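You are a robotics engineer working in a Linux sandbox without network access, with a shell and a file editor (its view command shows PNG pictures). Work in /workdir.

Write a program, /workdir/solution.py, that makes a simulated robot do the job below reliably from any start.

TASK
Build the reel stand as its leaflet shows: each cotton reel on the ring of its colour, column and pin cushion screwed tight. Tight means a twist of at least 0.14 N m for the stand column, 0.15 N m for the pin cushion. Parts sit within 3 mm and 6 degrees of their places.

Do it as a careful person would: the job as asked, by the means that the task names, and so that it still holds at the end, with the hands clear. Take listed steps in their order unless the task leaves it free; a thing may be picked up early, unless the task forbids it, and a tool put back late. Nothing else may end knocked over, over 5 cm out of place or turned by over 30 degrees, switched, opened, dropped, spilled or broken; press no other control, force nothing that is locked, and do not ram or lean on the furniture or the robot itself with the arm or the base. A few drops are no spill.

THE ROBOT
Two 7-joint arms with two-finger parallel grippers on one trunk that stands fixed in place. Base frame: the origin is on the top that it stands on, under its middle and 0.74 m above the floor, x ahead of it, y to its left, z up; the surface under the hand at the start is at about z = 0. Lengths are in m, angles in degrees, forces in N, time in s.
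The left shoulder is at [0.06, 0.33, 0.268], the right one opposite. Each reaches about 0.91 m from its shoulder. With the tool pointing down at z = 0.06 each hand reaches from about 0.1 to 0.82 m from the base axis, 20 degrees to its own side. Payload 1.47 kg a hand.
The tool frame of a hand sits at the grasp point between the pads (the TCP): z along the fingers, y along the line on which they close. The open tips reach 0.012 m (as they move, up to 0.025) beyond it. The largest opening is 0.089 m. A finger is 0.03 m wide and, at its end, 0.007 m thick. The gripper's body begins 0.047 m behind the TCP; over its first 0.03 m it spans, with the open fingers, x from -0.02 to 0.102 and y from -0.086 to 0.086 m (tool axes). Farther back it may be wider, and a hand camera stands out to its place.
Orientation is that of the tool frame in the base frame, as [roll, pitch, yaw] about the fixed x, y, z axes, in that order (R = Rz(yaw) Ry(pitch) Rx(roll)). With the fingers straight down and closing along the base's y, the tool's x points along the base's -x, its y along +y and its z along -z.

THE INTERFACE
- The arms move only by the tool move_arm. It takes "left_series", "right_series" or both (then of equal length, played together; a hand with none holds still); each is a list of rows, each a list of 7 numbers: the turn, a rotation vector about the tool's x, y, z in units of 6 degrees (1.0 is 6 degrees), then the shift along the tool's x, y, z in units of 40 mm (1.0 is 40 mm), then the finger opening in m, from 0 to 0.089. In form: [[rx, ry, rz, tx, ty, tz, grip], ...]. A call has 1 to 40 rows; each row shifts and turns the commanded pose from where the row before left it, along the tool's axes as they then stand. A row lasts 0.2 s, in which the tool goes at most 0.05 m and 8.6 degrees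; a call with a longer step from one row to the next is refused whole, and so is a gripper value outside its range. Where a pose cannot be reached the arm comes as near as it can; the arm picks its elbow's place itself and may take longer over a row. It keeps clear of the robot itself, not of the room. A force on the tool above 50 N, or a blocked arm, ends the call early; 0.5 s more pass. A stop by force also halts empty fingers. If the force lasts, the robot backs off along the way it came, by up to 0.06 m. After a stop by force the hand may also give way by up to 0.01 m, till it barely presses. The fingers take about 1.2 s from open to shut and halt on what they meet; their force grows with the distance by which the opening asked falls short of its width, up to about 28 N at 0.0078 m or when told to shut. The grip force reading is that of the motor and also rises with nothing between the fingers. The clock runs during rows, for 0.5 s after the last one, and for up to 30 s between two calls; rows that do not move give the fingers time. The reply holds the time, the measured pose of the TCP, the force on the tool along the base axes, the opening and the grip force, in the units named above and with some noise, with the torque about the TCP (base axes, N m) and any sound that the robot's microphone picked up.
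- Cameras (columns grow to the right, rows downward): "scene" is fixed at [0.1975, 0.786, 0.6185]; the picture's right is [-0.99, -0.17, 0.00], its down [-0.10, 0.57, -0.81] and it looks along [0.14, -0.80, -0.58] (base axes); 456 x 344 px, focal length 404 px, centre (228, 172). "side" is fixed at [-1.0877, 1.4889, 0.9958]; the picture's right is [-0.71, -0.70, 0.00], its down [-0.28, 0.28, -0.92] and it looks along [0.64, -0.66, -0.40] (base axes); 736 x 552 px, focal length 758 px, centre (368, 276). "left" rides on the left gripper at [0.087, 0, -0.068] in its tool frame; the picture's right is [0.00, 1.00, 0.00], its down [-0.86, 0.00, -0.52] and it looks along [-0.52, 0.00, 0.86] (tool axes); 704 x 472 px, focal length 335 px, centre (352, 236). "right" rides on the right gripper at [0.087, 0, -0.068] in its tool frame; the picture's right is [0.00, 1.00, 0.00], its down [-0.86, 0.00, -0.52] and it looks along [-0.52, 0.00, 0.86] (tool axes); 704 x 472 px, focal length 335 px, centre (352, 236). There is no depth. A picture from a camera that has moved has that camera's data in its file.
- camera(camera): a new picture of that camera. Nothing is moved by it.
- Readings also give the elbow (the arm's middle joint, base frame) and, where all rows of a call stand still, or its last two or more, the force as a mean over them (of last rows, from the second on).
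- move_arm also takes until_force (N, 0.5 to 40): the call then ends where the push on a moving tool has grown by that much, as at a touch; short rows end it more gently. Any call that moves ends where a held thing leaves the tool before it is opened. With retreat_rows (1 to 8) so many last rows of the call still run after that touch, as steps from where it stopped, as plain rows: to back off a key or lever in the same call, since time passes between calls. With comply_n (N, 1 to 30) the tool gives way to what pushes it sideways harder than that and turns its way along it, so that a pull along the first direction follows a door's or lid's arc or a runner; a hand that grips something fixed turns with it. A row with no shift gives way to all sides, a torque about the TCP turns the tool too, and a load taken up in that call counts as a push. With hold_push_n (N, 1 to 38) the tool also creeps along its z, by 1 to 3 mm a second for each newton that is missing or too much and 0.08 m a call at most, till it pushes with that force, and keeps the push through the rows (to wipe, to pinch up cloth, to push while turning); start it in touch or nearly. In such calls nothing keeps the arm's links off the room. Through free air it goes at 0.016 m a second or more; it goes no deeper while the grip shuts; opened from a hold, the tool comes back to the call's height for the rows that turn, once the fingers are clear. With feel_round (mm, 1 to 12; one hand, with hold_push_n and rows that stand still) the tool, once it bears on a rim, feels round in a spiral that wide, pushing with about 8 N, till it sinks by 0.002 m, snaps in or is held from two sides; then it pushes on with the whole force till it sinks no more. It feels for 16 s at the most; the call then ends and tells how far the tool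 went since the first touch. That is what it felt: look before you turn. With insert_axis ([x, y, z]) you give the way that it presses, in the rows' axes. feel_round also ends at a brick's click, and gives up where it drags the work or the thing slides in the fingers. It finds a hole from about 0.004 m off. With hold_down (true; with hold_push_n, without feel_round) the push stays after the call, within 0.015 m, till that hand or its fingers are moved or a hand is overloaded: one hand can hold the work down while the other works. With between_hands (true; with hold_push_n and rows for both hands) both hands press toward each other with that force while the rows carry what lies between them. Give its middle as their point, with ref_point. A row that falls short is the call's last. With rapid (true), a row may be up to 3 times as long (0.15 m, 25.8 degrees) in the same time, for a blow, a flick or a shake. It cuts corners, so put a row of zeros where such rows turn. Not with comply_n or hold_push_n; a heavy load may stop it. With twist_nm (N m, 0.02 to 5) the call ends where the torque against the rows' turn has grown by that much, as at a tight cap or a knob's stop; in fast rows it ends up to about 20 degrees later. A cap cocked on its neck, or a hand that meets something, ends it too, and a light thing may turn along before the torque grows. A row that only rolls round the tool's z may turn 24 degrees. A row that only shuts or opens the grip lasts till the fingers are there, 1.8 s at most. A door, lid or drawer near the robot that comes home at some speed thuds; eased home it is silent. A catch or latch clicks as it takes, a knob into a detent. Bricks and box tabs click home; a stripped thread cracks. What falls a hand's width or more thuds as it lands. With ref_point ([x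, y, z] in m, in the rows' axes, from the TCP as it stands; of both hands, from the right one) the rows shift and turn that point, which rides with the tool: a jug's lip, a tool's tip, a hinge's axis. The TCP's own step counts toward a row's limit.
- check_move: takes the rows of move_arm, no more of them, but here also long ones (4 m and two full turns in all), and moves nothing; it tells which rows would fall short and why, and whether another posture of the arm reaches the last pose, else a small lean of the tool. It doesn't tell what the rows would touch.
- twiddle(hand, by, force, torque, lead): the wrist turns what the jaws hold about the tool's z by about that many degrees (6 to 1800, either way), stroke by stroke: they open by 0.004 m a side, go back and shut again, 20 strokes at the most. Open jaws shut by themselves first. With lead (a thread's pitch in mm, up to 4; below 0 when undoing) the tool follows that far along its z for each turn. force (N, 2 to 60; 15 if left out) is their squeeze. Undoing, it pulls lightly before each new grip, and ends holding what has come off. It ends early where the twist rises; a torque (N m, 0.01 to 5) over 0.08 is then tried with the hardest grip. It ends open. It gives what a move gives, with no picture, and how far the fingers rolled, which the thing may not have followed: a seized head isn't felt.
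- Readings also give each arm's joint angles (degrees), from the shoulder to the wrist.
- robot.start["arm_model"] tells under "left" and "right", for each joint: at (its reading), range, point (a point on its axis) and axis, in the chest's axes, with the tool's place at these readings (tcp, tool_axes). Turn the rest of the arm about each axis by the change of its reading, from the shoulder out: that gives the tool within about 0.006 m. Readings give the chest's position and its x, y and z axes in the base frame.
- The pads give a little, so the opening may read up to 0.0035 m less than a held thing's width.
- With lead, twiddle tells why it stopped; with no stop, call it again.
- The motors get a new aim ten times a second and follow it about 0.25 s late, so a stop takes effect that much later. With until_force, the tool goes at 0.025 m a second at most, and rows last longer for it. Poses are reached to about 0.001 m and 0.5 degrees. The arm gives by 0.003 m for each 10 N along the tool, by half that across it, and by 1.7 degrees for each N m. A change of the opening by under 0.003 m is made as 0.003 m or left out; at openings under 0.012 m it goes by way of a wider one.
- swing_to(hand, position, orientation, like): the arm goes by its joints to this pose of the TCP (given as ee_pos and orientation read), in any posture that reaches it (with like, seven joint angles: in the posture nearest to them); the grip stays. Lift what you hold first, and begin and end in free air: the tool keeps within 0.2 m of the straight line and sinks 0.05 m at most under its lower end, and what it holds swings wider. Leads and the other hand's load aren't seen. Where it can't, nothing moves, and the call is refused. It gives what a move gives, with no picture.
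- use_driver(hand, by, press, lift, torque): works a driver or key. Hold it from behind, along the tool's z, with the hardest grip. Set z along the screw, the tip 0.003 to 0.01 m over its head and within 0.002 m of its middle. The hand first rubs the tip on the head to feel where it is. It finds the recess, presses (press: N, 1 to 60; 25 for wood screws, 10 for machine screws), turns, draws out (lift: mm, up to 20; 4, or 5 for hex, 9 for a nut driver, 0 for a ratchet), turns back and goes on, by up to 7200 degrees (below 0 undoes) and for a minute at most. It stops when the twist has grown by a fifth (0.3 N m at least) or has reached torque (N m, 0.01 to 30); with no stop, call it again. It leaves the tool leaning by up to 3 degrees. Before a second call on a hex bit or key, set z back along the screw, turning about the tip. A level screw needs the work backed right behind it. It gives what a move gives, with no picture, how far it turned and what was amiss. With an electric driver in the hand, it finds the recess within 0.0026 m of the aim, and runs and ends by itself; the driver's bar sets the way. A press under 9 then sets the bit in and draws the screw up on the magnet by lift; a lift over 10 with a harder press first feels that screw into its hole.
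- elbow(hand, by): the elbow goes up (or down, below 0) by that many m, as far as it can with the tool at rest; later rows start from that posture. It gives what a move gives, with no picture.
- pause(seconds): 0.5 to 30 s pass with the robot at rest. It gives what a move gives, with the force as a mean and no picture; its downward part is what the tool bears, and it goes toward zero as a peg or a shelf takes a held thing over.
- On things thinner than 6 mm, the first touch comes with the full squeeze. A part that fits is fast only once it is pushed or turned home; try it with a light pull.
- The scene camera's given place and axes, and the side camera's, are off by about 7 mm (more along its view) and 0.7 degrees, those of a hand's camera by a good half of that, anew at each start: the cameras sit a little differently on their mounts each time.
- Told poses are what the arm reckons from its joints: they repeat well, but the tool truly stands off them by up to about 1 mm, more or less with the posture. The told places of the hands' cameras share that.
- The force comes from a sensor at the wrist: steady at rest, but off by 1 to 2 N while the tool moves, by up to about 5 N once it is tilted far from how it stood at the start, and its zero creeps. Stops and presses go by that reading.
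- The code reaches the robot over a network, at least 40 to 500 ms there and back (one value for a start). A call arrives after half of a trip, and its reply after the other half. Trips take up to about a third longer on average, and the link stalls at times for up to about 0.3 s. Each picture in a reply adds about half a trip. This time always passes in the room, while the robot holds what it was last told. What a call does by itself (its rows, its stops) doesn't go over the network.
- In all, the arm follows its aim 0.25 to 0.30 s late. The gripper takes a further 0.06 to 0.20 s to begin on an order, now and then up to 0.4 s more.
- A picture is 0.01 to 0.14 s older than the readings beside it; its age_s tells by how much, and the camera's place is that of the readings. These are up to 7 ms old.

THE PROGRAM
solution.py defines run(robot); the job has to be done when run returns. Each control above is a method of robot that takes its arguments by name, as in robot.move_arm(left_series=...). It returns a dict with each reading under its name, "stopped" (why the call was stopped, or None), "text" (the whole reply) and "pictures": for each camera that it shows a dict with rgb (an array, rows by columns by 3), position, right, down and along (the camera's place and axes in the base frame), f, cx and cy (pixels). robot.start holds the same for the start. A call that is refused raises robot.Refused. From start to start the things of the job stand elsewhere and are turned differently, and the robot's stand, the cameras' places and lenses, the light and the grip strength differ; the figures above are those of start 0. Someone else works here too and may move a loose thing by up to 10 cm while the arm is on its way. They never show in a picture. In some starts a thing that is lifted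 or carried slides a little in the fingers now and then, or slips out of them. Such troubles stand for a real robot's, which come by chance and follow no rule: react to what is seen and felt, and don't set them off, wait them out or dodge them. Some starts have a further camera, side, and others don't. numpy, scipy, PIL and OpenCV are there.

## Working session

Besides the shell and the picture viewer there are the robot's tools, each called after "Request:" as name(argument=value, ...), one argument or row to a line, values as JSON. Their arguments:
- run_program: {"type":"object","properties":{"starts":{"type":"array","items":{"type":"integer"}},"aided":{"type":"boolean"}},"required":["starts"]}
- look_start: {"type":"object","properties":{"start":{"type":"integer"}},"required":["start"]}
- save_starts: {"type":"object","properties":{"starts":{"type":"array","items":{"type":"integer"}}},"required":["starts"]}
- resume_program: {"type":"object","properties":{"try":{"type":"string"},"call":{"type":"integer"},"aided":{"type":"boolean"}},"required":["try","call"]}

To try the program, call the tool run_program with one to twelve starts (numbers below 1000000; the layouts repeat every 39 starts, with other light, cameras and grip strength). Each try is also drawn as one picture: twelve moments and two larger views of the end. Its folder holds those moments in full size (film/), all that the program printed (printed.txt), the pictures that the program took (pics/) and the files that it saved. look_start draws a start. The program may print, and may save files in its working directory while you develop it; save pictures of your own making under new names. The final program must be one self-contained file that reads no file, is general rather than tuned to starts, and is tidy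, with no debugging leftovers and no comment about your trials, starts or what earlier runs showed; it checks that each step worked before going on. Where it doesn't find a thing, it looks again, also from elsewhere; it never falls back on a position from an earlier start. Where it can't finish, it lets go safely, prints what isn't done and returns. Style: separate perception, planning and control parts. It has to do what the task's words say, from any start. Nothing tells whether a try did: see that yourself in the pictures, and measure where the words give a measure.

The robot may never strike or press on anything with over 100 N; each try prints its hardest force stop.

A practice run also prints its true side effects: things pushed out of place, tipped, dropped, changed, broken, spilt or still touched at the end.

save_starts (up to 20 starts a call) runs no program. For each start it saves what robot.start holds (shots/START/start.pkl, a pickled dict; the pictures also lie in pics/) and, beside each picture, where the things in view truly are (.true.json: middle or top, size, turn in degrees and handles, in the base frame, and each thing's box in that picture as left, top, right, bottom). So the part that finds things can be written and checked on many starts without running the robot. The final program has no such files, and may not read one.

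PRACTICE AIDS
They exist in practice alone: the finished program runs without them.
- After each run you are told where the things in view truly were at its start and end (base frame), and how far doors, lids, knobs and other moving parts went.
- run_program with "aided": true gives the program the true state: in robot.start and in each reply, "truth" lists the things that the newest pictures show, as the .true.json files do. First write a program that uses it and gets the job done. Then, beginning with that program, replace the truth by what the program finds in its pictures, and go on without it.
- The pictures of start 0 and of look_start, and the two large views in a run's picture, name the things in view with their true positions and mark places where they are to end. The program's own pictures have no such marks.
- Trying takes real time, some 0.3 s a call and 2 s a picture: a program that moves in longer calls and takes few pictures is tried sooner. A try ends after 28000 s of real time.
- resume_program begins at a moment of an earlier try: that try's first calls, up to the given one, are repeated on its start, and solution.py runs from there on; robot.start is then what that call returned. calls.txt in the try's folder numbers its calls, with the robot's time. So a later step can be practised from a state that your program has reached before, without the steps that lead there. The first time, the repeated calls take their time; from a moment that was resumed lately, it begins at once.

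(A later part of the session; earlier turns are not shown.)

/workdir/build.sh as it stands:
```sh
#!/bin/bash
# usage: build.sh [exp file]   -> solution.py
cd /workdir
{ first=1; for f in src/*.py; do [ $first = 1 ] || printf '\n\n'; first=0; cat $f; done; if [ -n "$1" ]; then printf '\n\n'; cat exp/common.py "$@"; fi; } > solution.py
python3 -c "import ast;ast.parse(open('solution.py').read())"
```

```bash
cd /workdir && cat src/g_look.py
```

```text
# =============================================================================
# Control: getting about and looking
# =============================================================================

PARKED = np.radians([-52, -4, 0, 112, 0, 72, 0])
SURVEY_LANES = {"right": (-0.04, -0.22, -0.40), "left": (0.04, 0.20, 0.36)}
# A sweep goes out across the lanes and back, each way with the x of the point looked at, the azimuth and the elevation.
# Its last figure widens the lanes.
SWEEPS = (((0.33, 180, 70), (0.26, 0, 65), 1.0), ((0.42, 150, 62), (0.20, -35, 72), 1.0),
          ((0.62, 180, 66), (0.12, 0, 66), 1.5), ((0.28, 215, 75), (0.34, 40, 70), 1.0))
LOOSE_PARTS = [("dish", ""), ("column", ""), ("cushion", "")] + [("reel", colour) for colour in COLOURS] + [("thimble", "")]
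# The least match with which a thing counts as seen.
SEEN = {"column": 0.42, "pin": 0.43, "reel": 0.40, "thimble": 0.27, "dish": 0.50, "cushion": 0.45}
FIXTURE_SEEN = 0.5
LEVEL = 2.0


class Lookout:
    """Takes the hands about, and keeps the scene up to date from their cameras."""

    def __init__(self, robot):
        self.scene = Scene()
        self.arms = {name: Arm(robot, name) for name in HANDS}
        self.space = Space(self.scene, self.arms)
        self.planner = Planner(self.space)
        self.sweeps = 0
        self.close_ups = {}

    def travel(self, arm, tool, joints):
        """Swing to the tool pose by a free way, with the other arm out of it."""
        other = self.space.other(arm)
        if not other.parked:
            self.park(other)
        barred = []
        while len(barred) < 4:
            way = self.space.way(arm, joints, barred)
            if way is None:
                break
            try:
                for posture in way:
                    arm.swing(tool if posture is way[-1] else arm.kinematics.tools(posture)[0], posture)
                return
            except Refusal:
                barred.append((arm.joints, posture))
        raise Setback("there is no free way for the arm")

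    def go(self, arm, tool):
        found = self.space.postures(arm, [tool])
        if not found:
            raise Setback("a place is out of reach")
        self.travel(arm, tool, found[0][0])

    def park(self, arm):
        if np.abs(arm.joints - PARKED).max() > 0.3:
            self.travel(arm, arm.kinematics.tools(PARKED)[0], PARKED)
        arm.waiting = arm.joints

    def look(self, arm):
        arm.pause()
        return View(arm.picture(), arm.camera, arm.pose, arm.opening, self.space.robot_hulls(arm))

    def sweep(self):
        """Views of the whole table; each sweep takes them from other sides than the last."""
        (out, back, width), views = SWEEPS[self.sweeps % len(SWEEPS)], []
        for name, lanes in SURVEY_LANES.items():
            arm, own = self.arms[name], []
            self.park(self.space.other(arm))
            for (x, azimuth, elevation), y in [(out, y) for y in lanes] + [(back, y) for y in lanes[::-1]]:
                with suppress(Setback):
                    self.go(arm, viewpoint(np.array([x, width * y, 0]), 0.37, azimuth, elevation))
                    own.append(self.look(arm))
            if own and not self.sweeps:
                balance_colours(arm.camera, own)
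            views += own
        self.sweeps += 1
        if not views:
            raise Setback("the table cannot be seen")
        return views

    def close_views(self, arm, target, count, ignore, distance=0.17, elevations=(56, 68, 80)):
        """Views of a place from several sides."""
        views, azimuths = [], []
        for _ in range(count):
            for tool, joints, azimuth in islice(self.planner.viewpoints(arm, target, distance, elevations, azimuths, ignore), 4):
                with suppress(Setback):
                    self.travel(arm, tool, joints)
                    views.append(self.look(arm))
                    azimuths.append(azimuth)
                    break
        return views

    def survey(self):
        """Find everything, and set each camera's mount right by the foot's rings."""
        scene, views = self.scene, self.sweep()
        scene.parts.clear()
        self.read_fixtures(views)
        scene.parts += [Part("pin", place, colour) for place, colour in zip(scene.pin_places(), COLOURS)]
        scene.parts.append(Part("peg", pose(), fitted=True))
        scene.move_foot(scene.foot.pose)
        self.calibrate(views)
        self.read_fixtures(views)
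        matches = {}
        for kind, colour in LOOSE_PARTS:
            part = Part(kind, pose(), colour)
            part.pose, matches[part] = find_part(views, scene, part)
            scene.parts.append(part)
            part.lost = matches[part] < SEEN[kind] - 0.12
        for reel in scene.all("reel"):
            recolour(views, scene, reel)
        for part, match in matches.items():
            if match < SEEN[part.kind] + 0.1:
                with suppress(Setback):
                    self.locate(part)

    def calibrate(self, far=()):
        """Set each camera's mount right, and the foot's pose, by views of the foot's rings from all sides."""
        scene = self.scene
        for arm in sorted(self.arms.values(), key=lambda arm: arm.parked):
            close = self.close_views(arm, scene.foot.at(FOOT_TOP), 4, scene.stand(), 0.19, (60, 75))
            views, mount = [view for view in far if view.camera is arm.camera] + close, arm.camera.mount
            foot = replace(scene.foot, pose=fit_outline(views, scene.foot, foot_edges, [6, 6, 6, 5, 5, 6],
                                                        (14, 10, 8, 5, 3, 2), camera=arm.camera).pose)
            rocking = 0.0 if foot.tilt < LEVEL else 0.2
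            foot.pose = shifted(foot.pose, -foot.hull()[:, 2].min() * UP) if rocking else scene.levelled(foot.pose)
            foot.pose = fit_outline(views, foot, foot_edges, [3, 3, 0, rocking, rocking, 2], (8, 5, 3, 2, 2),
                                    camera=arm.camera).pose
            if len(close) < 2 or min(fit_outline([view], foot, foot_edges, [0] * 6, (2,)).support for view in close) < 0.5:
                arm.camera.mount = mount
                raise Setback("the views of the foot do not agree")
            scene.move_foot(foot.pose)

    def read_fixtures(self, views):
        scene = self.scene
        foot, foot_match = find_foot(Evidence(views))
        evidence = Evidence(views, [foot])
        board, board_match = find_board(evidence)
        block, block_match = find_block(evidence, board, area_round(scene.block.pose[:3, 3], 0.15) if scene.block else TABLE_AREA)
        leaflet, leaflet_match = find_leaflet(evidence, board)
        if not scene.foot and min(foot_match, board_match, block_match, leaflet_match) < FIXTURE_SEEN:
            raise Setback("the foot, the board, the pin block or the leaflet was not found")
        scene.move_block(best_fitting(views, [scene.block, block], block_edges))
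        scene.board = best_fitting(views, [scene.board, board], board_edges)
        scene.leaflet = best_fitting(views, [scene.leaflet, leaflet], leaflet_edges)
        scene.foot = scene.foot or foot
        if judge_foot(views, scene) < 0.4 and foot_match > FIXTURE_SEEN - 0.1:
            scene.move_foot(self.settled(views, foot, foot_edges, scene.stand()[1:]).pose)

    def settled(self, views, foot, outline, hiding):
        """The fit of a foot that may have been moved, and may be tilted."""
        fit = fit_outline(views, foot, outline, [4, 4, 2, 4, 4, 4], (9, 5, 3, 2, 2), hiding)
        if angle_between(fit.pose[:3, 2], UP) > LEVEL and self.scene.inside_board(fit.pose[:3, 3]) < 0.02:
            return fit
        return fit_outline(views, replace(foot, pose=self.scene.levelled(fit.pose)), outline, [2, 2, 0, 0, 0, 2], (5, 3, 2, 2), hiding)

    def read_foot(self, views, held=()):
        """Refit the stand; if it is not where it was, search the views for it. True if it has moved."""
        scene, before = self.scene, self.scene.foot.pose
        on_it = scene.stand()[1:]
        outline, hiding = stand_edges([part for part in on_it if part.kind == "column"]), on_it + list(held)
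        fit = fit_outline(views, scene.foot, outline, [2, 2, 0, 0, 0, 2], (9, 5, 3, 2, 2), hiding)
        if fit.support < 0.45:
            scene.move_foot(find_foot(Evidence(views, held), area_round(scene.foot.middle, 0.2))[0].pose)
            fit = self.settled(views, scene.foot, outline, hiding)
        if fit.support < 0.45 or fit.count < 25:
            scene.move_foot(before)
            raise Setback("the foot is not to be seen")
        scene.move_foot(fit.pose)
        return separation(before, fit.pose)[0] > 6 * MM or separation(before, fit.pose)[1] > 6

    def look_at_foot(self):
        scene = self.scene
        for arm in self.arms_near(scene.foot):
            views = self.close_views(arm, scene.foot.at(FOOT_TOP), 3, scene.stand(), 0.24, (60, 72))
            if len(views) > 1:
                self.read_foot(views)
                return views
        raise Setback("the foot cannot be looked at")

    def arms_near(self, part):
        """The arms, the one better placed for the part first."""
        def cost(arm):
            distance = np.linalg.norm((arm.kinematics.shoulder - part.middle)[:2])
            return max(0.24 - distance, distance - 0.5, 0) + 0.05 * arm.parked

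        return sorted(self.arms.values(), key=cost)

    def margin(self, part, place, match):
        """By how much a match is better than is needed; a pin stands out little from its block."""
        return match - SEEN[part.kind] + 0.12 * self.scene.stored(replace(part, pose=place, lost=False))

    def inspect(self, part):
        """Look closely, from two sides, round where the part was. True if it is there."""
        scene, views = self.scene, []
        for arm in self.arms_near(part):
            views += self.close_views(arm, part.middle, 2 - len(views), [part])
        if not views:
            return False
        loose = find_part(views, scene, part, area_round(part.middle, 0.15), [part.middle])
        on_mate = find_on_mates(views, scene, part)
        place, match = on_mate if self.margin(part, *on_mate) > self.margin(part, *loose) - 0.03 else loose
        if self.margin(part, place, match) < 0:
            return False
        moved = np.linalg.norm(carry(place, part.shape.middle) - part.middle) > 0.04
        part.pose, part.lost, self.close_ups = straightened(scene, replace(part, pose=place)), False, {part: views}
        if moved:
            return self.inspect(part)
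        if part.kind == "reel":
            recolour(views, scene, part)
        self.refresh(views, [other for other in scene.loose() if other is not part
                             and np.linalg.norm(other.middle - part.middle) < 0.13], 0.12)
        return True

    def refresh(self, views, parts, reach):
        """Find again, within reach of where they were, those of the parts that the views do not bear out."""
        for part in parts:
            if judge(views, part, self.scene.things(but=[part])) < SEEN[part.kind] + 0.05:
                place, match = find_part(views, self.scene, part, area_round(part.middle, reach), [part.middle])
                if match > SEEN[part.kind] + 0.08:
                    part.pose, part.lost = place, False

    def locate(self, part):
        """Find a part that is not on the stand: where it was, else anywhere on the table."""
        if not part.lost and self.inspect(part):
            return
        part.lost, views = True, self.sweep()
        self.read_fixtures(views)
        self.refresh(views, self.scene.loose(), 0.3)
        for place, match in sorted([find_part(views, self.scene, part, WIDE_AREA), find_on_mates(views, self.scene, part)],
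                                   key=lambda found: -self.margin(part, *found)):
            if self.margin(part, place, match) > -0.1:
                part.pose = place
                if self.inspect(part):
                    return
        raise Setback("it was not found")

    def confirm(self, arm, part):
        """A last look from above the part, just before the hand goes down to it."""
        scene, view = self.scene, self.look(arm)
        others = scene.things(but=[part])
        trial, _ = polished(self.close_ups.get(part, []) + [view], part, part.pose, others, (2, 2, 2, 3, 3, 0))
        _, match = polished([view], trial, trial.pose, others, (0.7, 0.7, 0.7, 1, 1, 0))
        if self.margin(part, part.pose, match) < -0.06:
            raise Setback("it is not where it was")
        part.pose = straightened(scene, trial)

    def read_load(self, arm):
        """See how the held part lies in the fingers."""
        part, view = arm.load, self.look(arm)
        if not arm.holding:
            raise Setback("it slipped out of the fingers")
        hold, match = find_in_hand(view, part, arm.grasp.hold)
        if match < SEEN[part.kind] - 0.25:
            raise Setback("it has turned in the fingers")
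        if match > SEEN[part.kind] - 0.15:
            arm.grasp = replace(arm.grasp, hold=hold)
        part.pose = arm.pose @ arm.grasp.hold
        return view

    def read_bearing(self, arm):
        """The same while the part bears on the rim of its mate, and where that is."""
        part, view = arm.load, self.look(arm)
        part.pose = arm.pose @ arm.grasp.hold
        with suppress(Setback):
            self.read_foot([view], [part])
        hold, match = find_on_rim(view, part, arm.grasp.hold, self.scene.seat(part, FITTINGS[part.kind].entry)[2, 3])
        if match > SEEN[part.kind] - 0.15:
            arm.grasp = replace(arm.grasp, hold=hold)
        part.pose = arm.pose @ arm.grasp.hold

    def is_home(self, views, part):
        """Whether the views show the part in its seat."""
        place, match = find_on_mates(views, self.scene, part)
        offset = carry(inverse(self.scene.seat(part)), carry(place, part.shape.middle)) - part.shape.middle
        return match > SEEN[part.kind] - 0.08 and np.abs(offset).max() < 2.8 * MM \
            and angle_between(place[:3, 2], self.scene.foot.axis) < 6
```

```bash
cd /workdir && cat src/h_handle.py src/i_build.py
```

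```text
# =============================================================================
# Control: taking, setting down, fitting and screwing
# =============================================================================

class Handler:
    """The moves that touch a part. Each checks its outcome and raises a Setback if that is amiss."""

    def __init__(self, lookout):
        self.lookout, self.scene, self.planner = lookout, lookout.scene, lookout.planner

    def approach(self, arm, reach):
        self.planner.latest = [(arm, reach.tool)]
        self.lookout.travel(arm, reach.above, reach.joints)

    @staticmethod
    def go_round(arm, grasp, tool):
        """From above the tool pose, go down to it with the fingers open."""
        arm.grip = grasp.opening
        arm.glide(shifted(tool, HOVER * UP), rest=5)
        if not arm.move(tool, step=0.004, until_force=7) and separation(arm.pose, tool)[0] > 2.5 * MM:
            raise Setback("the fingers met something on their way down")

    def close_on(self, arm, part, grasp, tool):
        self.go_round(arm, grasp, tool)
        arm.set_grip(0.0)
        arm.load, arm.grasp = part, grasp.closed(part, arm.pose)
        if not arm.holding:
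            arm.load = None
            arm.set_grip(grasp.opening)
            raise Setback("the fingers did not close on it as they should")

    def take(self, plan, part):
        arm, grasp = plan.arm, plan.grasp
        self.approach(arm, plan.reach)
        self.lookout.confirm(arm, part)
        self.close_on(arm, part, grasp, grasp.aligned(plan.reach.tool, part.pose))
        arm.glide(shifted(arm.aim, HOVER * UP), step=0.012)

    def release(self, arm, way_out, slack=0.014):
        part = arm.load
        part.pose, arm.load = arm.pose @ arm.grasp.hold, None
        arm.set_grip(min(arm.grasp.width + slack, WIDE_OPEN))
        self.withdraw(arm, way_out)

    @staticmethod
    def withdraw(arm, way_out):
        arm.glide(shifted(arm.aim, way_out), step=0.012)
        arm.set_grip(WIDE_OPEN)

    def set_down(self, arm, tilt):
        """Put the load on a free place of the board, at the given tilt; it is let go where it first touches."""
        part = arm.load
        reach = self.planner.to_floor(arm, part, arm.grasp, self.planner.places(part, tilt))
        if not reach:
            raise Setback("there is no place to set it down")
        meant = reach.tool @ arm.grasp.hold
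        self.approach(arm, reach)
        with suppress(Setback):
            self.lookout.read_load(arm)
        tool = arm.grasp.aligned(reach.tool, meant)
        if arm.move(shifted(tool, 8 * MM * UP), step=0.004, swivel=3, until_force=6):
            arm.move(shifted(tool, -8 * MM * UP), step=MM, until_force=3.5)
        self.release(arm, HOVER * UP)

    def bring_over_seat(self, arm):
        """Carry the load to above the stand and look; the way out from its seat."""
        part = arm.load
        for _ in range(4):
            reach = self.planner.to_seat(arm, part, arm.grasp)
            if not reach:
                raise Setback("it cannot be brought to its seat as it is held")
            before = arm.grasp.hold
            self.approach(arm, reach)
            view = self.lookout.read_load(arm)
            foot_moved = self.lookout.read_foot([view], [part])
            if part.kind == "reel" and recolour([view], self.scene, part):
                continue
            if not foot_moved and separation(before, arm.grasp.hold)[1] < 5:
                return reach.above[:3, 3] - reach.tool[:3, 3]
        raise Setback("the part or the stand keeps moving")

    def insert(self, arm):
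        """Bring the load onto its mate, down to its seat or to where its thread begins; the way out from there."""
        part, scene = arm.load, self.scene
        way_out, fitting = self.bring_over_seat(arm), FITTINGS[part.kind]
        if np.linalg.norm(way_out) > look_height(part) + 0.02:
            arm.glide(arm.grasp.aligned(arm.aim, scene.seat(part, look_height(part))), step=0.005, until_force=8)
            if self.lookout.read_foot([self.lookout.read_load(arm)], [part]):
                raise Setback("the stand has moved")
        for attempt in range(5):
            arm.glide(arm.grasp.aligned(arm.aim, scene.seat(part, fitting.entry + 12 * MM)), step=0.005, rest=1, until_force=10)
            self.press_home(arm)
            if not self.gone_in(arm):
                self.lookout.read_bearing(arm)
                if attempt and np.hypot(*self.shortfall(arm)[:2]) < 2 * MM:
                    inward = -scene.foot.axis @ arm.pose[:3, :3]
                    arm.move(rest=6, hold_push_n=9, feel_round=2 + attempt, insert_axis=inward.tolist())
                    if not self.gone_in(arm):
                        self.lookout.read_bearing(arm)
            if self.gone_in(arm):
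                return way_out
            arm.glide(shifted(arm.aim, 8 * MM * UP), step=0.004)
        raise Setback("it does not go onto its mate")

    def shortfall(self, arm):
        """Where the load is, seen from the end of its way in."""
        if not arm.holding:
            raise Setback("it slipped out of the fingers")
        end = self.scene.seat(arm.load, FITTINGS[arm.load.kind].thread)
        return carry(inverse(end), (arm.pose @ arm.grasp.hold)[:3, 3])

    def gone_in(self, arm):
        return self.shortfall(arm)[2] < max(2.5 * MM, FITTINGS[arm.load.kind].way_in - 7 * MM)

    def press_home(self, arm):
        """Go down gently until the load bears on something, and on more firmly if it is past the rim by then."""
        fitting = FITTINGS[arm.load.kind]
        beyond = arm.grasp.aligned(arm.aim, self.scene.seat(arm.load, fitting.thread - 3 * MM))
        for force in (5, 9, 9):
            if arm.move(beyond, step=1.5 * MM, until_force=force) \
                    or not 2 * MM < self.shortfall(arm)[2] < fitting.way_in - 2 * MM:
                return

    def centre_on(self, arm):
        """Leave the load on its thread, with the hand in line with it."""
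        part, grasp = arm.load, top_grasps(arm.load)[0]
        part.pose, arm.load = self.scene.seat(part, FITTINGS[part.kind].thread), None
        coaxial = grasp.aligned(arm.aim, part.pose)
        if np.linalg.norm(np.cross((arm.pose - coaxial)[:3, 3], part.axis)) > 1.2 * MM or separation(arm.pose, coaxial)[1] > 2:
            arm.set_grip(grasp.opening)
            arm.glide(coaxial, step=0.003, swivel=2, rest=1)

    def screw(self, arm, part):
        """Screw the part between the fingers tight; they end open round it."""
        fitting = FITTINGS[part.kind]
        left, confirmed = 360 * (fitting.thread / fitting.pitch + 3), 0
        while left > 0 and confirmed < 2:
            rolled, tight = arm.twiddle(40 if confirmed else 540, fitting.pitch, TIGHT, 12)
            confirmed = confirmed + 1 if tight else 0
            left -= max(rolled, 40)
        if confirmed < 2:
            raise Setback("it does not get tight")

    def fit(self, arm):
        """Put the load on the stand and see that it is home."""
        part = arm.load
        way_out = self.insert(arm)
        if FITTINGS[part.kind].thread:
            self.centre_on(arm)
            self.screw(arm, part)
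            self.withdraw(arm, way_out + 0.02 * UP)
        else:
            self.release(arm, way_out, slack=0.007)
        self.check_home(arm, part)

    def tighten(self, part):
        """Screw on a part that is on its thread already; to lift it would lift the stand."""
        plan = self.planner.plan_tightening(part)
        if not plan:
            raise Setback("it cannot be reached on the stand")
        arm, height = plan.arm, (part.at(0) - self.scene.seat(part)[:3, 3]) @ part.axis
        self.approach(arm, plan.reach)
        if self.lookout.read_foot([self.lookout.look(arm)], [part]):
            raise Setback("the stand has moved")
        self.go_round(arm, plan.grasp, plan.grasp.aligned(plan.reach.tool, self.scene.seat(part, height)))
        self.screw(arm, part)
        self.withdraw(arm, HOVER * UP)
        self.check_home(arm, part)

    def check_home(self, arm, part):
        part.pose = self.scene.seat(part)
        view = self.lookout.look(arm)
        with suppress(Setback):
            self.lookout.read_foot([view], [part])
        if not self.lookout.is_home([view], part) and not self.lookout.is_home(self.lookout.look_at_foot(), part):
            raise Setback("it is not home")
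        part.pose, part.fitted = self.scene.seat(part), True

    def drag_foot(self, shift):
        foot, plan = self.scene.foot, self.planner.plan_drag(shift)
        if not plan:
            raise Setback("its stud cannot be reached")
        arm = plan.arm
        self.approach(arm, plan.reach)
        if self.lookout.read_foot([self.lookout.look(arm)]):
            raise Setback("it has moved")
        end = foot.at(0) + shift
        end[2] = BOARD_SIZE[2] * (self.scene.inside_board(end) > 0)
        self.close_on(arm, foot, plan.grasp, plan.grasp.aligned(plan.reach.tool, foot.pose))
        try:
            arm.move(arm.grasp.aligned(arm.aim, pose(end)), step=0.003, swivel=1, rest=2, until_force=35)
        finally:
            before, held, arm.load = foot.pose, arm.pose @ arm.grasp.hold, None
            self.scene.move_foot(pose(held[:3, 3], axes_along(held[:3, 2], before[:3, 0])))
            arm.set_grip(plan.grasp.opening)
        self.withdraw(arm, HOVER * UP)

    def recover(self):
        """After a setback: have both hands empty, open and well above the table."""
        for arm in self.lookout.arms.values():
            part = arm.load
            if part:
                arm.pause()
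                part.pose = arm.pose @ arm.grasp.hold
            if arm.holding:
                self.rise(arm)
                for tilt in (next_tilt(part), 90, part.tilt):
                    with suppress(Setback):
                        if arm.holding:
                            self.set_down(arm, tilt)
            if arm.holding:
                arm.move(shifted(arm.aim, -arm.pose[2, 3] * UP), step=0.003, until_force=4)
                arm.set_grip(arm.grasp.opening)
            if arm.load:
                part.pose = rest_pose(part.shape, self.scene, carry(arm.pose @ arm.grasp.hold, part.shape.middle), 0, 90)
                arm.load = None
            if not arm.grip:
                arm.set_grip(arm.opening + 0.01)
            self.rise(arm)
            arm.set_grip(WIDE_OPEN)

    @staticmethod
    def rise(arm):
        arm.aim = arm.pose if separation(arm.pose, arm.aim)[0] > 6 * MM else arm.aim
        if arm.pose[2, 3] < 0.2:
            arm.move(shifted(arm.aim, (0.22 - arm.pose[2, 3]) * UP), step=0.012)
# =============================================================================
# The job
# =============================================================================

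class Builder:
    """Goes through the leaflet's steps in their order."""

    TRIES = 6

    def __init__(self, robot):
        self.lookout = Lookout(robot)
        self.handler = Handler(self.lookout)
        self.scene, self.planner = self.lookout.scene, self.lookout.planner

    def attempt(self, name, action, *arguments):
        """Do something; after a setback, clear the hands and tell so."""
        try:
            action(*arguments)
        except Setback as setback:
            print(f"Setback with {name}: {setback}.")
            self.planner.note_outcome(False)
            with suppress(Setback):
                self.handler.recover()
            return False
        self.planner.note_outcome(True)
        return True

    def lay_foot_flat(self):
        shift = self.planner.foot_shift()
        if shift is not None:
            try:
                self.handler.drag_foot(shift)
            finally:
                self.handler.recover()
                with suppress(Setback):
                    self.lookout.look_at_foot()
            self.lookout.calibrate()
        if self.scene.foot.tilt > LEVEL:
            raise Setback("it does not lie flat")

    def make_room(self, part):
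        """Move the nearest loose neighbour of a part that cannot be taken."""
        neighbours = [other for other in self.scene.loose() if other is not part and other.kind != "pin"]
        neighbour = min(neighbours, key=lambda other: part.distance(other.hull()).min(), default=None)
        if neighbour and part.distance(neighbour.hull()).min() < 0.06:
            self.lookout.locate(neighbour)
            plan = self.planner.plan_move(neighbour)
            if plan:
                self.handler.take(plan, neighbour)
                self.handler.set_down(plan.arm, plan.tilt)
                return
        raise Setback("there is no way to take it")

    def mount(self, part):
        """Bring a part onto the stand, first turning it upright if need be."""
        scene = self.scene
        for _ in range(5):
            self.lookout.locate(part)
            if FITTINGS[part.kind].thread and scene.on_mate(part):
                self.handler.tighten(part)
                return
            if scene.on_mate(part) and self.lookout.is_home(self.lookout.close_ups[part], part):
                part.pose, part.fitted = scene.seat(part), True
                return
            plan = self.planner.plan(part)
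            if not plan:
                self.make_room(part)
                continue
            self.handler.take(plan, part)
            if plan.tilt is None:
                self.handler.fit(plan.arm)
                return
            self.handler.set_down(plan.arm, plan.tilt)
        raise Setback("it does not stay upright")

    def mount_all(self, kind):
        for _ in range(self.TRIES):
            for part in self.scene.all(kind):
                if not part.fitted:
                    self.attempt(f"the {part.name}", self.mount, part)
        return all(part.fitted for part in self.scene.all(kind))

    def check_stand(self):
        views = self.lookout.look_at_foot()
        for part in self.scene.parts:
            if part.kind in ("reel", "thimble", "dish", "cushion") and not self.lookout.is_home(views, part):
                print(f"The {part.name} does not seem to be home.")

    def build(self):
        """Returns what is not done."""
        if not any(self.attempt("the survey", self.lookout.survey) for _ in range(3)):
            return ["everything, as the parts were not found"]
        any(self.attempt("the foot", self.lay_foot_flat) for _ in range(3))
        if all(map(self.mount_all, FITTINGS)):
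            self.attempt("the last check", self.check_stand)
        return [f"the {part.name}" for kind in FITTINGS for part in self.scene.all(kind) if not part.fitted]

    def clear_hands(self):
        for arm in sorted(self.lookout.arms.values(), key=lambda arm: arm.parked):
            self.attempt(f"clearing the {arm.name} hand", self.lookout.park, arm)


def run(robot):
    builder = Builder(robot)
    missing = builder.build()
    builder.clear_hands()
    print("Not done: " + ", ".join(missing) + "." if missing else "The reel stand is built.")
```

```bash
cd /workdir && cat dry.py && cat exp/log.py && cat exp/common.py && cat lib.py && cat rep.py
```

```text
from lib import *
import sys,time
START=pickle.load(open('shots/0/start.pkl','rb'))
class FakeRobot:
    class Refused(Exception): pass
    def __init__(s,st): s.start=st
N=dict(sw=0)
def f_move(self,T=None,**o):
    for t in ([] if T is None else [T]):
        n=int(separation(self.aim,t)[0]/0.03)+1; a=self.aim
        for k in range(1,n+1):
            q,ok=self.kinematics.solve(between(a,t,k/n),self.joints[None],margin=0.02); self.joints=q[0]
        if not ok[0]: print('   MOVE SHORT',t[:3,3])
        self.aim=self.pose=t
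    self.opening=self.grip if self.grip>0 else 0.03; self.stopped=None
    return True
def f_swing(self,t,q): self.joints=q; self.aim=self.pose=t; N['sw']+=1
Arm.move=f_move; Arm.swing=f_swing; Arm.pause=lambda s,x=0:None; Arm.holding=property(lambda s:bool(s.load)); Arm.twiddle=lambda s,*a:(0,True)
Lookout.look=lambda s,a:None; Lookout.confirm=lambda *a:None; Lookout.is_home=lambda *a:True; Lookout.read_foot=lambda *a,**k:False
def rl(s,arm): arm.load.pose=arm.pose@arm.grasp.hold
Lookout.read_load=rl; import lib; lib.recolour=lambda *a:False; Lookout.calibrate=lambda s,*a:s.scene.move_foot(s.scene.levelled(s.scene.foot.pose))
def insp(s,part):
    v=[]
    for arm in s.arms_near(part): v+=s.close_views(arm,part.middle,2-len(v),[part])
    if len(v)<2: print('   only',len(v),'views of',part.name,part.middle)
    s.close_ups={part:v}; return True
Lookout.inspect=insp
def ph(s,arm): arm.move(arm.grasp.aligned(arm.aim,s.scene.seat(arm.load,FITTINGS[arm.load.kind].thread)))
Handler.press_home=ph
_sd=Handler.set_down
def sd(s,arm,tilt):
    p=arm.load; _sd(s,arm,tilt); p.pose=rest_pose(p.shape,s.scene,p.middle,bearing(p.axis),tilt)
Handler.set_down=sd
_plan=Planner.plan
def plan(s,part):
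    t=time.time(); p=_plan(s,part); t=time.time()-t
    if not p: print('   NO PLAN',part.name,part.middle,round(part.tilt),round(t,1))
    elif p.cost>7.5 or t>15 or (p.tilt is not None and part.tilt>25 and abs(p.tilt-part.tilt)<25): print('   plan',part.name,part.middle,round(part.tilt),'->',p.tilt,p.arm.name,'cost %.1f (g %.1f pick %.1f) lean %.0f t %.1f'%(p.cost,p.grasp.cost,p.reach.cost,p.grasp.lean,t))
    return p
Planner.plan=plan
import json
def layout(k,rng):
    tr={}
    for f in glob.glob(f'shots/{k}/pics/*.true.json')+glob.glob(f'shots/{k}/*.true.json'):
        j=json.load(open(f)); j=j if isinstance(j,list) else j.get('things',j)
        for t in j: tr[(t['name'],tuple(t['centre']))]=t
    ts=true_scene(list(tr.values()))
    for p,c in zip(sorted(ts.all('pin'),key=lambda p:p.pose[1,3]),COLOURS): p.colour=c
    for p,c in zip(ts.all('reel'),COLOURS): p.colour=c
    if ts.foot.tilt>2: ts.foot.pose=pose(ts.foot.middle*[1,1,0]+[0.002,0,0.008],axes_along(turn(EY,-6)@UP,ts.foot.pose[:3,0]))
    for p in ts.parts:
        if p.tilt>3:
            m,best=p.middle,None
            for az in rng.permutation(72)*5:
                q=replace(p,pose=rest_pose(p.shape,ts,m,az,p.tilt)); pts=np.vstack([q.hull(),np.linspace(q.at(0),q.at(q.shape.height),8)])
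                c=max(0,abs(q.middle[2]-m[2])-0.0015)+max(0,-min(o.distance(pts).min() for o in ts.things([p])))
                if best is None or c<best[0]-1e-4: best=(c,q.pose)
            p.pose=best[1]
    return ts
if __name__=='__main__':
  for k in map(int,sys.argv[1:]):
    t0=time.time(); N['sw']=0; ts=layout(k,np.random.default_rng(k)); b=Builder(FakeRobot(pickle.load(open(f'shots/{k}/start.pkl','rb')))); b.TRIES=2
    set_scene(b.scene,scene_state(ts)); b.scene.parts.append(Part('peg',pose(),fitted=True)); b.scene.move_foot(b.scene.foot.pose)
    lo=b.lookout; print('layout',k,'shift',b.planner.foot_shift())
    lo.park(lo.arms['left']); lo.park(lo.arms['right']); lo.survey=lambda:None
    m=b.build(); b.clear_hands(); print('   missing',m[:2],'swings',N['sw'],'t',round(time.time()-t0),flush=True)
# ---- development logging
_S=dict(n=0,truth=[],t=0,calls=0,lo=None)
def L(*a):
    with open('log.txt','a') as f: print('%5.0f c%d p%d'%(_S['t'],_S['calls'],_S['n']),*a,file=f)
def mm(v): return '('+','.join('%.1f'%(x*1000) for x in v)+')'
def terr(part,place=None):
    p=part if place is None else replace(part,pose=place)
    c=[t for t in _S['truth'] if KINDS.get(t['name'])==p.kind]
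    if not c: return ''
    t=min(c,key=lambda t:np.linalg.norm(np.array(t['centre'])-p.middle))
    return 'err%s tilt %.0f/%.0f'%(mm(p.middle-t['centre']),p.tilt,t['tilt'])
def wrap(owner,name,after=None,before=None):
    g=globals(); f=getattr(owner,name) if owner else g[name]
    def w(*a,**k):
        if before: before(*a,**k)
        t=_time.process_time(); r=f(*a,**k); _S['dt']=_time.process_time()-t
        if after: after(r,*a,**k)
        return r
    if owner: setattr(owner,name,w)
    else: g[name]=w
def _ord(self,control,**k):
    _S['calls']+=1
    try: _ord0(self,control,**k)
    except Refusal as e:
        L('REFUSED',self.name,{x:(np.round(v,3).tolist() if x in('position','like') else '') for x,v in k.items()},str(e)[:200]); raise
    _S['t']=self.reply['time']
    txt=[l for l in note(self) if l.strip() and not l.startswith('truth')]
    if self.stopped or len(txt)>0: L('  reply',self.name,[x for x in k if 'series' not in x],mm(self.pose[:3,3]),'op %.4f'%self.opening,'F',np.round(self.reply[self.name+'_ft_force'],1),' | '.join(txt).replace('the force on the tool changed by as much as was asked','TOUCH').split('; the commanded')[0][:330])
_ord0=Arm._order; Arm._order=_ord
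def _pic(self):
    r=self.robot.camera(camera=self.name); _S['calls']+=1; _S['truth']=r.get('truth',[]); return r['pictures'][self.name]
Arm.picture=_pic
def _look(v,lo,arm):
    v.n=_S['n']
    with open('views.pkl','ab') as f:
        pickle.dump(dict(n=_S['n'],hand=arm.name,tool=v.tool,opening=v.opening,mount=v.camera.mount,cast=v.camera.cast,hulls=v.robot_hulls,f=v.focal,c=v.centre,truth=_S['truth'],scene=scene_state(lo.scene),load=arm.load and (lo.scene.parts.index(arm.load) if arm.load in lo.scene.parts else -1),hold=arm.load and arm.grasp.hold,call=_S['calls'],joints=arm.joints),f)
    _S['n']+=1
wrap(Lookout,'look',_look)
def ns(views): return [v.n for v in views] if len(views)<5 else '%d..%d'%(views[0].n,views[-1].n)
wrap(None,'find_part',lambda r,views,sc,p,*a:L('find',p.name,ns(views),mm(carry(r[0],p.shape.middle)),'m %.2f'%r[1],terr(p,r[0]) if len(views)<5 else 'tilt %.0f'%replace(p,pose=r[0]).tilt))
wrap(None,'find_on_mates',lambda r,views,sc,p:r[1]>0.2 and L('onmate',p.name,ns(views),'off',mm(carry(inverse(sc.seat(p)),carry(r[0],p.shape.middle))-p.shape.middle),'m %.2f'%r[1],terr(p,r[0])))
wrap(None,'find_in_hand',lambda r,view,p,hold:L('inhand',p.name,view.n,'shift',mm(carry(r[0],p.shape.middle)-carry(hold,p.shape.middle)),'ang %.1f'%angle_between(r[0][:3,2],hold[:3,2]),'m %.2f'%r[1],terr(p,view.tool@r[0]),'| before',terr(p,view.tool@hold)))
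wrap(Lookout,'is_home',lambda r,lo,views,p:L('is_home',p.name,r))
wrap(Lookout,'confirm',lambda r,lo,arm,p:L('confirmed',p.name,terr(p),'m %.2f'%_S['pm']))
wrap(None,'polished',lambda r,*a:_S.update(pm=r[1]))
wrap(None,'fit_outline',lambda r,*a,**k:_S.update(fit=r))
wrap(Lookout,'read_foot',lambda r,lo,views,*a,**k:L('foot',ns(views),mm(lo.scene.foot.middle),'yaw %.1f'%bearing(lo.scene.foot.pose[:3,0]),'sup %.2f n %d'%(_S['fit'].support,_S['fit'].count),terr(lo.scene.foot),'MOVED' if r else ''))
wrap(Lookout,'calibrate',lambda r,lo,*a:L('calib',*[(mm((x.camera.mount-CAMERA_MOUNT)[:3,3]),'%.2f deg'%separation(x.camera.mount,CAMERA_MOUNT)[1]) for x in lo.arms.values()],terr(lo.scene.foot)))
for _n in ('find_board','find_block','find_leaflet','find_foot'): wrap(None,_n,lambda r,*a,_n=_n:L(_n,mm(r[0].pose[:3,3]),'%.0f'%bearing(r[0].pose[:3,0]),'m %.2f'%r[1]))
wrap(Planner,'plan',lambda r,pl,p:L('PLAN',p.name,mm(p.middle),'t%.0f az%.0f'%(p.tilt,bearing(p.axis)),'->',r and (r.tilt,r.arm.name,'cost %.1f lean %.0f open %.3f'%(r.cost,r.grasp.lean,r.grasp.opening)),'dt %.0f'%_S['dt']))
wrap(Handler,'press_home',lambda r,h,arm:L('press_home',arm.holding and h.gone_in(arm),'z over seat',mm(carry(inverse(h.scene.seat(arm.load)),(arm.pose@arm.grasp.hold)[:3,3]))))
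wrap(None,'find_on_rim',lambda r,view,p,hold,h:L('onrim',p.name,view.n,'shift',mm((view.tool@r[0]-view.tool@hold)[:3,3]),'ang %.1f'%angle_between(r[0][:3,2],hold[:3,2]),'m %.2f'%r[1],terr(p,view.tool@r[0]),'| before',terr(p,view.tool@hold)))
wrap(None,'recolour',lambda r,views,sc,p:r and L('RECOLOUR',p.name))
wrap(Handler,'drag_foot',before=lambda h,s:L('DRAG',mm(s)))
wrap(Arm,'set_grip',lambda r,arm,o:o==0 and L('shut',arm.name,mm(arm.pose[:3,3]),'op %.4f'%arm.opening))
wrap(Handler,'recover',before=lambda h:L('RECOVER',repr(sys.exc_info()[1]),[f.name for f in traceback.extract_tb(sys.exc_info()[2]) if f.name not in('w','attempt')]))
wrap(Lookout,'sweep',before=lambda lo:L('SWEEP'))
import sys
_run=run
def run(robot):
    try: _run(robot)
    except Exception:
        L(traceback.format_exc()); print(traceback.format_exc()[-900:])
    L('END cpu %.0f'%_time.process_time()); print('robot time %.0f calls %d pics %d cpu %.0f'%(_S['t'],_S['calls'],_S['n'],_time.process_time()))
# ---- development helpers
import pickle, json, re, time as _time, traceback
np.set_printoptions(precision=4, suppress=True, linewidth=160)
KINDS={'round stand foot':'foot','reel pin':'pin','cotton reel':'reel','steel thimble':'thimble','button dish':'dish','stand column':'column','pin cushion':'cushion'}
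def note(arm):
    return [l for l in arm.reply['text'].split('\n') if not re.match(r'(left|right)[_ ]|chest|time',l)]
def true_part(t,azimuth=None):
    k=KINDS[t['name']]; c=np.array(t['centre'])
    az=t['yaw'] if azimuth is None else azimuth
    a=heading(az)*np.sin(np.radians(t['tilt']))+UP*np.cos(np.radians(t['tilt']))
    R=axes_along(a,heading(t['yaw']+90))
    return Part(k,pose(c-a*t['size'][2]/2,R))
def true_scene(things):
    sc=Scene()
    sc.parts=[true_part(t) for t in things if t['name'] in KINDS]
    sc.foot=sc.all('foot')[0]; sc.parts.remove(sc.foot)
    pins=sorted(sc.all('pin'),key=lambda p:p.pose[1,3]); mid=pins[2].pose[:3,3]; d=unit(pins[-1].pose[:3,3]-pins[0].pose[:3,3])
    R=turn(UP,bearing(d)-90)
    sc.block=Box(pose([mid[0],mid[1],0.009],R),BLOCK_SIZE)
    sc.board=Box(pose(mid*[1,1,0]-R@[0.075,0.205,0],R),BOARD_SIZE)
    lf=[t for t in things if 'leaflet' in t['name']]
    if lf:
        R2=turn(UP,lf[0]['yaw']+90); sc.leaflet=Leaflet(pose(np.array(lf[0]['centre'])*[1,1,0]-R2@[0.0965,0,0],R2))
    else: sc.leaflet=Leaflet(pose(carry(sc.board.pose,[0.165,-0.03,0])))
    return sc
def scene_state(sc):
    return dict(board=sc.board and sc.board.pose,block=sc.block and sc.block.pose,leaflet=sc.leaflet and sc.leaflet.pose,foot=sc.foot and sc.foot.pose,parts=[(p.kind,p.pose,p.colour,p.fitted) for p in sc.parts])
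def set_scene(sc,s):
    if s['board'] is not None: sc.board,sc.block,sc.leaflet,sc.foot=Box(s['board'],BOARD_SIZE),Box(s['block'],BLOCK_SIZE),Leaflet(s['leaflet']),Part('foot',s['foot'])
    sc.parts[:]=[Part(*p) for p in s['parts']]
    return sc
import glob
for _f in sorted(glob.glob('/workdir/src/*.py'))+['/workdir/exp/common.py']: exec(compile(open(_f).read(),_f,'exec'))
from vis import save
from data import load
def overlay(view,things,pad=12,size=360,outline=None,body=None):
    """crop around things[0] with its model edges"""
    E=[carry(t.pose,visible_edges(view,t,t.pose,outline or (foot_edges if t.kind=='foot' else turned_edges),()).points) for t in things]
    if not len(E[0]): return np.zeros((size,size,3),np.uint8)
    uv=view.project(E[0]); c=(uv.min(0)+uv.max(0))/2; r=(uv.max(0)-uv.min(0)).max()/2+pad; k=size/(2*r)
    M=np.array([[k,0,k*(r-c[0]+0.5)-0.5],[0,k,k*(r-c[1]+0.5)-0.5]])
    im=cv2.warpAffine(view.rgb,M,(size,size),flags=cv2.INTER_CUBIC)
    for e in E:
        for p in (view.project(e)-c+r)*k-0.5: cv2.circle(im,tuple(np.round(p*16).astype(int).tolist()),14,(0,255,255),-1,cv2.LINE_AA,4)
    return im
from PIL import Image
class Run:
    def __init__(s,d):
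        s.d=f'/workdir/runs/{d}' if not d.startswith('/') else d; s.recs=[]
        with open(s.d+'/views.pkl','rb') as f:
            while True:
                try: s.recs.append(pickle.load(f))
                except EOFError: break
        s.pics=[p for p in sorted(glob.glob(s.d+'/pics/*.png'),key=lambda p:int(p.split('/')[-1].split('_')[0])) if not p.split('/')[-1].startswith('000_')]
        s.cams={}
        for r in s.recs: s.cams[r['hand']]=Camera(r['mount'],r['cast'])
    def view(s,n):
        r=s.recs[n]; v=View(dict(rgb=np.array(Image.open(s.pics[n]).convert('RGB')),f=r['f'],cx=r['c'][0],cy=r['c'][1]),s.cams[r['hand']],r['tool'],r['opening'],r['hulls']); v.n=n; v.truth=r['truth']; return v
    def scene(s,n): return set_scene(Scene(),s.recs[n]['scene'])
def terr(p,truth,place=None):
    p=p if place is None else replace(p,pose=place)
    c=[t for t in truth if KINDS.get(t['name'])==p.kind]
    if not c: return np.full(3,np.nan)
    t=min(c,key=lambda t:np.linalg.norm(np.array(t['centre'])-p.middle)); return (p.middle-t['centre'])*1000
import time, sys
"""summarise logs of a run number: setbacks and odd things"""
import sys,glob,re
for d in sorted(glob.glob(f'/workdir/runs/{sys.argv[1]}_start*'),key=lambda d:int(d.split('start')[-1])):
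    L=open(d+'/log.txt').read().split('\n'); out=[]
    for i,l in enumerate(L):
        if 'RECOVER Setback' in l: out.append(l[:18].strip()+' '+re.sub(r"stopped in row \d+ \((\w)\w+ hand\)|; the commanded.*?'\)",'',l.split('Setback(')[1])[:150])
        elif 'SWEEP' in l and i: out.append(l.strip())
        elif 'press_home False' in l or 'Traceback' in l or '-> None' in l: out.append(l.strip()[:110])
    print(d.split('/')[-1],'refused',sum('REFUSED' in l for l in L),'feel',sum("'feel_round'" in l for l in L),'nothome',sum(re.search('is_home.*False',l) is not None for l in L),L[-2].strip()[:40])
    for o in out[:int(sys.argv[2]) if len(sys.argv)>2 else 8]: print('    ',o)
```

```bash
cd /workdir && export OMP_NUM_THREADS=1 OPENBLAS_NUM_THREADS=1 && cp -r src src_ctx8 && (timeout 560 python3 dry.py 0 3 6 19 23 > dryA.txt 2>&1 &) ; timeout 560 python3 dry.py 24 28 36 37 15 > dryB.txt 2>&1; sleep 5; cat dryA.txt dryB.txt
```

```text
layout 0 shift [ 0.046 -0.006  0.   ]
   missing [] swings 89 t 22
layout 3 shift None
   missing [] swings 106 t 42
layout 6 shift None
   plan column [0.46   0.344  0.0159] 91 -> 90 left cost 1.6 (g 0.0 pick 0.7) lean 90 t 2.7
   plan purple reel [0.497  0.058  0.0232] 63 -> 0 left cost 12.3 (g 3.0 pick 8.6) lean 62 t 5.8
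   missing [] swings 127 t 48
layout 24 shift None
   missing [] swings 105 t 28
layout 28 shift [0.046 0.006 0.   ]
   plan column [0.215  0.147  0.0249] 91 -> 90 right cost 0.9 (g 0.0 pick 0.2) lean 90 t 4.4
   missing [] swings 95 t 36
layout 36 shift None
   NO PLAN thimble [ 0.492  -0.11    0.0095] 90 6.5
Setback with the thimble: there is no way to take it.
   NO PLAN thimble [ 0.492  -0.11    0.0095] 90 6.4
Setback with the thimble: there is no way to take it.
   missing ['the thimble', 'the dish'] swings 80 t 23
layout 37 shift None
   plan thimble [ 0.132  -0.163   0.0095] 90 -> 90 left cost 3.6 (g 1.3 pick 2.2) lean 82 t 4.3
   plan cushion [ 0.042  -0.211   0.0224] 73 -> 0 right cost 9.5 (g 1.4 pick 7.0) lean 66 t 6.1
   missing [] swings 111 t 33
layout 15 shift None
   plan column [0.116  0.047  0.0159] 91 -> 0 left cost 7.9 (g 1.9 pick 5.7) lean 46 t 4.1
   missing [] swings 99 t 25
```

```bash
cd /workdir && ./build.sh && wc -l solution.py && grep -c "log.txt" solution.py
```

```text
2577 solution.py
0
```

Request:
run_program(
  starts=[1001,1010,1033],
)

```text
start 1001: the program ran to its end; ended at 1387 s after 612 calls; force stops 0; side effects: none; picture: runs/022_start1001/film.png
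truly, at the start (base frame, m): round stand foot middle [0.22, -0.058, 0.03], turned 84.0 degrees; reel pin middle [0.425, 0.241, 0.049], turned -95.0 degrees; cotton reel middle [0.334, -0.41, 0.022], turned 76.0 degrees; reel pin middle [0.421, 0.202, 0.049], turned -95.0 degrees; cotton reel middle [0.338, -0.349, 0.031], turned -161.0 degrees; reel pin middle [0.418, 0.162, 0.049], turned -95.0 degrees; cotton reel middle [0.429, -0.332, 0.031], turned -52.0 degrees; reel pin middle [0.414, 0.122, 0.049], turned -95.0 degrees; cotton reel middle [0.339, -0.058, 0.031], turned 162.0 degrees; reel pin middle [0.411, 0.082, 0.049], turned -95.0 degrees; cotton reel middle [0.444, -0.272, 0.031], turned 12.0 degrees; steel thimble middle [0.325, -0.148, 0.02], turned 146.0 degrees; button dish middle [0.307, 0.094, 0.019], turned -141.0 degrees; stand column middle [0.098, 0.135, 0.016], turned -13.0 degrees; pin cushion middle [0.202, -0.309, 0.038], turned -166.0 degrees; pin block middle [0.418, 0.162, 0.021], turned -95.0 degrees
truly, at the end (base frame, m): round stand foot middle [0.231, -0.058, 0.03], turned 83.0 degrees; reel pin middle [0.264, -0.014, 0.053], turned -50.0 degrees; cotton reel middle [0.253, -0.107, 0.057], turned 55.0 degrees; reel pin middle [0.21, -0.009, 0.053], turned -80.0 degrees; cotton reel middle [0.2, -0.102, 0.057], turned -146.0 degrees; reel pin middle [0.178, -0.052, 0.053], turned -22.0 degrees; cotton reel middle [0.179, -0.052, 0.057], turned 158.0 degrees; reel pin middle [0.199, -0.101, 0.053], turned -125.0 degrees; cotton reel middle [0.21, -0.01, 0.057], turned -123.0 degrees; reel pin middle [0.252, -0.108, 0.053], turned -101.0 degrees; cotton reel middle [0.263, -0.014, 0.057], turned 164.0 degrees; steel thimble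 middle [0.285, -0.065, 0.046], turned -79.0 degrees; button dish middle [0.231, -0.058, 0.137], turned -138.0 degrees; stand column middle [0.231, -0.058, 0.09], turned -35.0 degrees; pin cushion middle [0.231, -0.058, 0.161], turned -160.0 degrees
The reel stand is built.

start 1010: the program ran to its end; ended at 1286 s after 557 calls; force stops 0; side effects: none; picture: runs/022_start1010/film.png
truly, at the start (base frame, m): round stand foot middle [0.261, -0.005, 0.03], turned -83.0 degrees; reel pin middle [0.403, 0.275, 0.049], turned -90.0 degrees; cotton reel middle [0.387, -0.021, 0.031], turned -83.0 degrees; reel pin middle [0.403, 0.235, 0.049], turned -90.0 degrees; cotton reel middle [0.396, -0.361, 0.022], turned 86.0 degrees; reel pin middle [0.404, 0.195, 0.049], turned -90.0 degrees; cotton reel middle [0.235, -0.251, 0.031], turned 17.0 degrees; reel pin middle [0.404, 0.155, 0.049], turned -90.0 degrees; cotton reel middle [0.152, -0.142, 0.014], turned -82.0 degrees; reel pin middle [0.404, 0.115, 0.049], turned -90.0 degrees; cotton reel middle [0.468, -0.082, 0.031], turned 117.0 degrees; steel thimble middle [0.499, -0.362, 0.011], turned 46.0 degrees; button dish middle [0.226, 0.208, 0.019], turned 14.0 degrees; stand column middle [0.239, 0.326, 0.022], turned 14.0 degrees; pin cushion middle [0.407, -0.296, 0.038], turned -101.0 degrees; pin block middle [0.404, 0.195, 0.021], turned -90.0 degrees
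truly, at the end (base frame, m): round stand foot middle [0.261, -0.005, 0.03], turned -83.0 degrees; reel pin middle [0.24, -0.055, 0.053], turned -89.0 degrees; cotton reel middle [0.228, 0.037, 0.057], turned -68.0 degrees; reel pin middle [0.293, -0.048, 0.053], turned -128.0 degrees; cotton reel middle [0.28, 0.045, 0.057], turned -109.0 degrees; reel pin middle [0.314, 0.002, 0.053], turned -164.0 degrees; cotton reel middle [0.314, 0.002, 0.057], turned -57.0 degrees; reel pin middle [0.281, 0.045, 0.053], turned -74.0 degrees; cotton reel middle [0.292, -0.047, 0.057], turned 136.0 degrees; reel pin middle [0.228, 0.038, 0.053], turned -22.0 degrees; cotton reel middle [0.24, -0.054, 0.057], turned 3.0 degrees; steel thimble middle [0.207, -0.012, 0.046], turned 30.0 degrees; button dish middle [0.261, -0.006, 0.137], turned 16.0 degrees; stand column middle [0.261, -0.005, 0.09], turned 101.0 degrees; pin cushion middle [0.261, -0.005, 0.161], turned -109.0 degrees
Setback with the blue reel: there is no free way for the arm.
The reel stand is built.

start 1033: the program ran to its end; ended at 1418 s after 640 calls; force stops 0; side effects: none; picture: runs/022_start1033/film.png
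truly, at the start (base frame, m): round stand foot middle [0.2, -0.179, 0.03], turned -10.0 degrees; reel pin middle [0.371, 0.139, 0.049], turned -86.0 degrees; cotton reel middle [0.379, -0.181, 0.031], turned -124.0 degrees; reel pin middle [0.374, 0.099, 0.049], turned -86.0 degrees; cotton reel middle [0.163, -0.318, 0.014], turned -82.0 degrees; reel pin middle [0.377, 0.059, 0.049], turned -86.0 degrees; cotton reel middle [0.338, -0.256, 0.031], turned 174.0 degrees; reel pin middle [0.38, 0.019, 0.049], turned -86.0 degrees; cotton reel middle [0.317, -0.438, 0.031], turned -72.0 degrees; reel pin middle [0.384, -0.021, 0.049], turned -86.0 degrees; cotton reel middle [0.156, -0.422, 0.014], turned 83.0 degrees; steel thimble middle [0.268, -0.458, 0.02], turned -136.0 degrees; button dish middle [0.21, 0.173, 0.017], turned 115.0 degrees; stand column middle [0.53, 0.073, 0.016], turned -26.0 degrees; pin cushion middle [0.393, -0.464, 0.038], turned -179.0 degrees; reel stand leaflet middle [0.599, -0.182, 0.133], turned -91.0 degrees
truly, at the end (base frame, m): round stand foot middle [0.231, -0.179, 0.03], turned -10.0 degrees; reel pin middle [0.272, -0.214, 0.053], turned -116.0 degrees; cotton reel middle [0.181, -0.198, 0.057], turned -64.0 degrees; reel pin middle [0.281, -0.161, 0.053], turned -40.0 degrees; cotton reel middle [0.189, -0.145, 0.057], turned -61.0 degrees; reel pin middle [0.24, -0.127, 0.053], turned -85.0 degrees; cotton reel middle [0.24, -0.126, 0.057], turned -171.0 degrees; reel pin middle [0.189, -0.145, 0.053], turned -145.0 degrees; cotton reel middle [0.281, -0.16, 0.057], turned -73.0 degrees; reel pin middle [0.18, -0.198, 0.053], turned -175.0 degrees; cotton reel middle [0.272, -0.214, 0.057], turned -4.0 degrees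; steel thimble middle [0.221, -0.233, 0.046], turned 149.0 degrees; button dish middle [0.231, -0.18, 0.137], turned 151.0 degrees; stand column middle [0.231, -0.179, 0.09], turned -81.0 degrees; pin cushion middle [0.231, -0.179, 0.161], turned 150.0 degrees
The reel stand is built.
```

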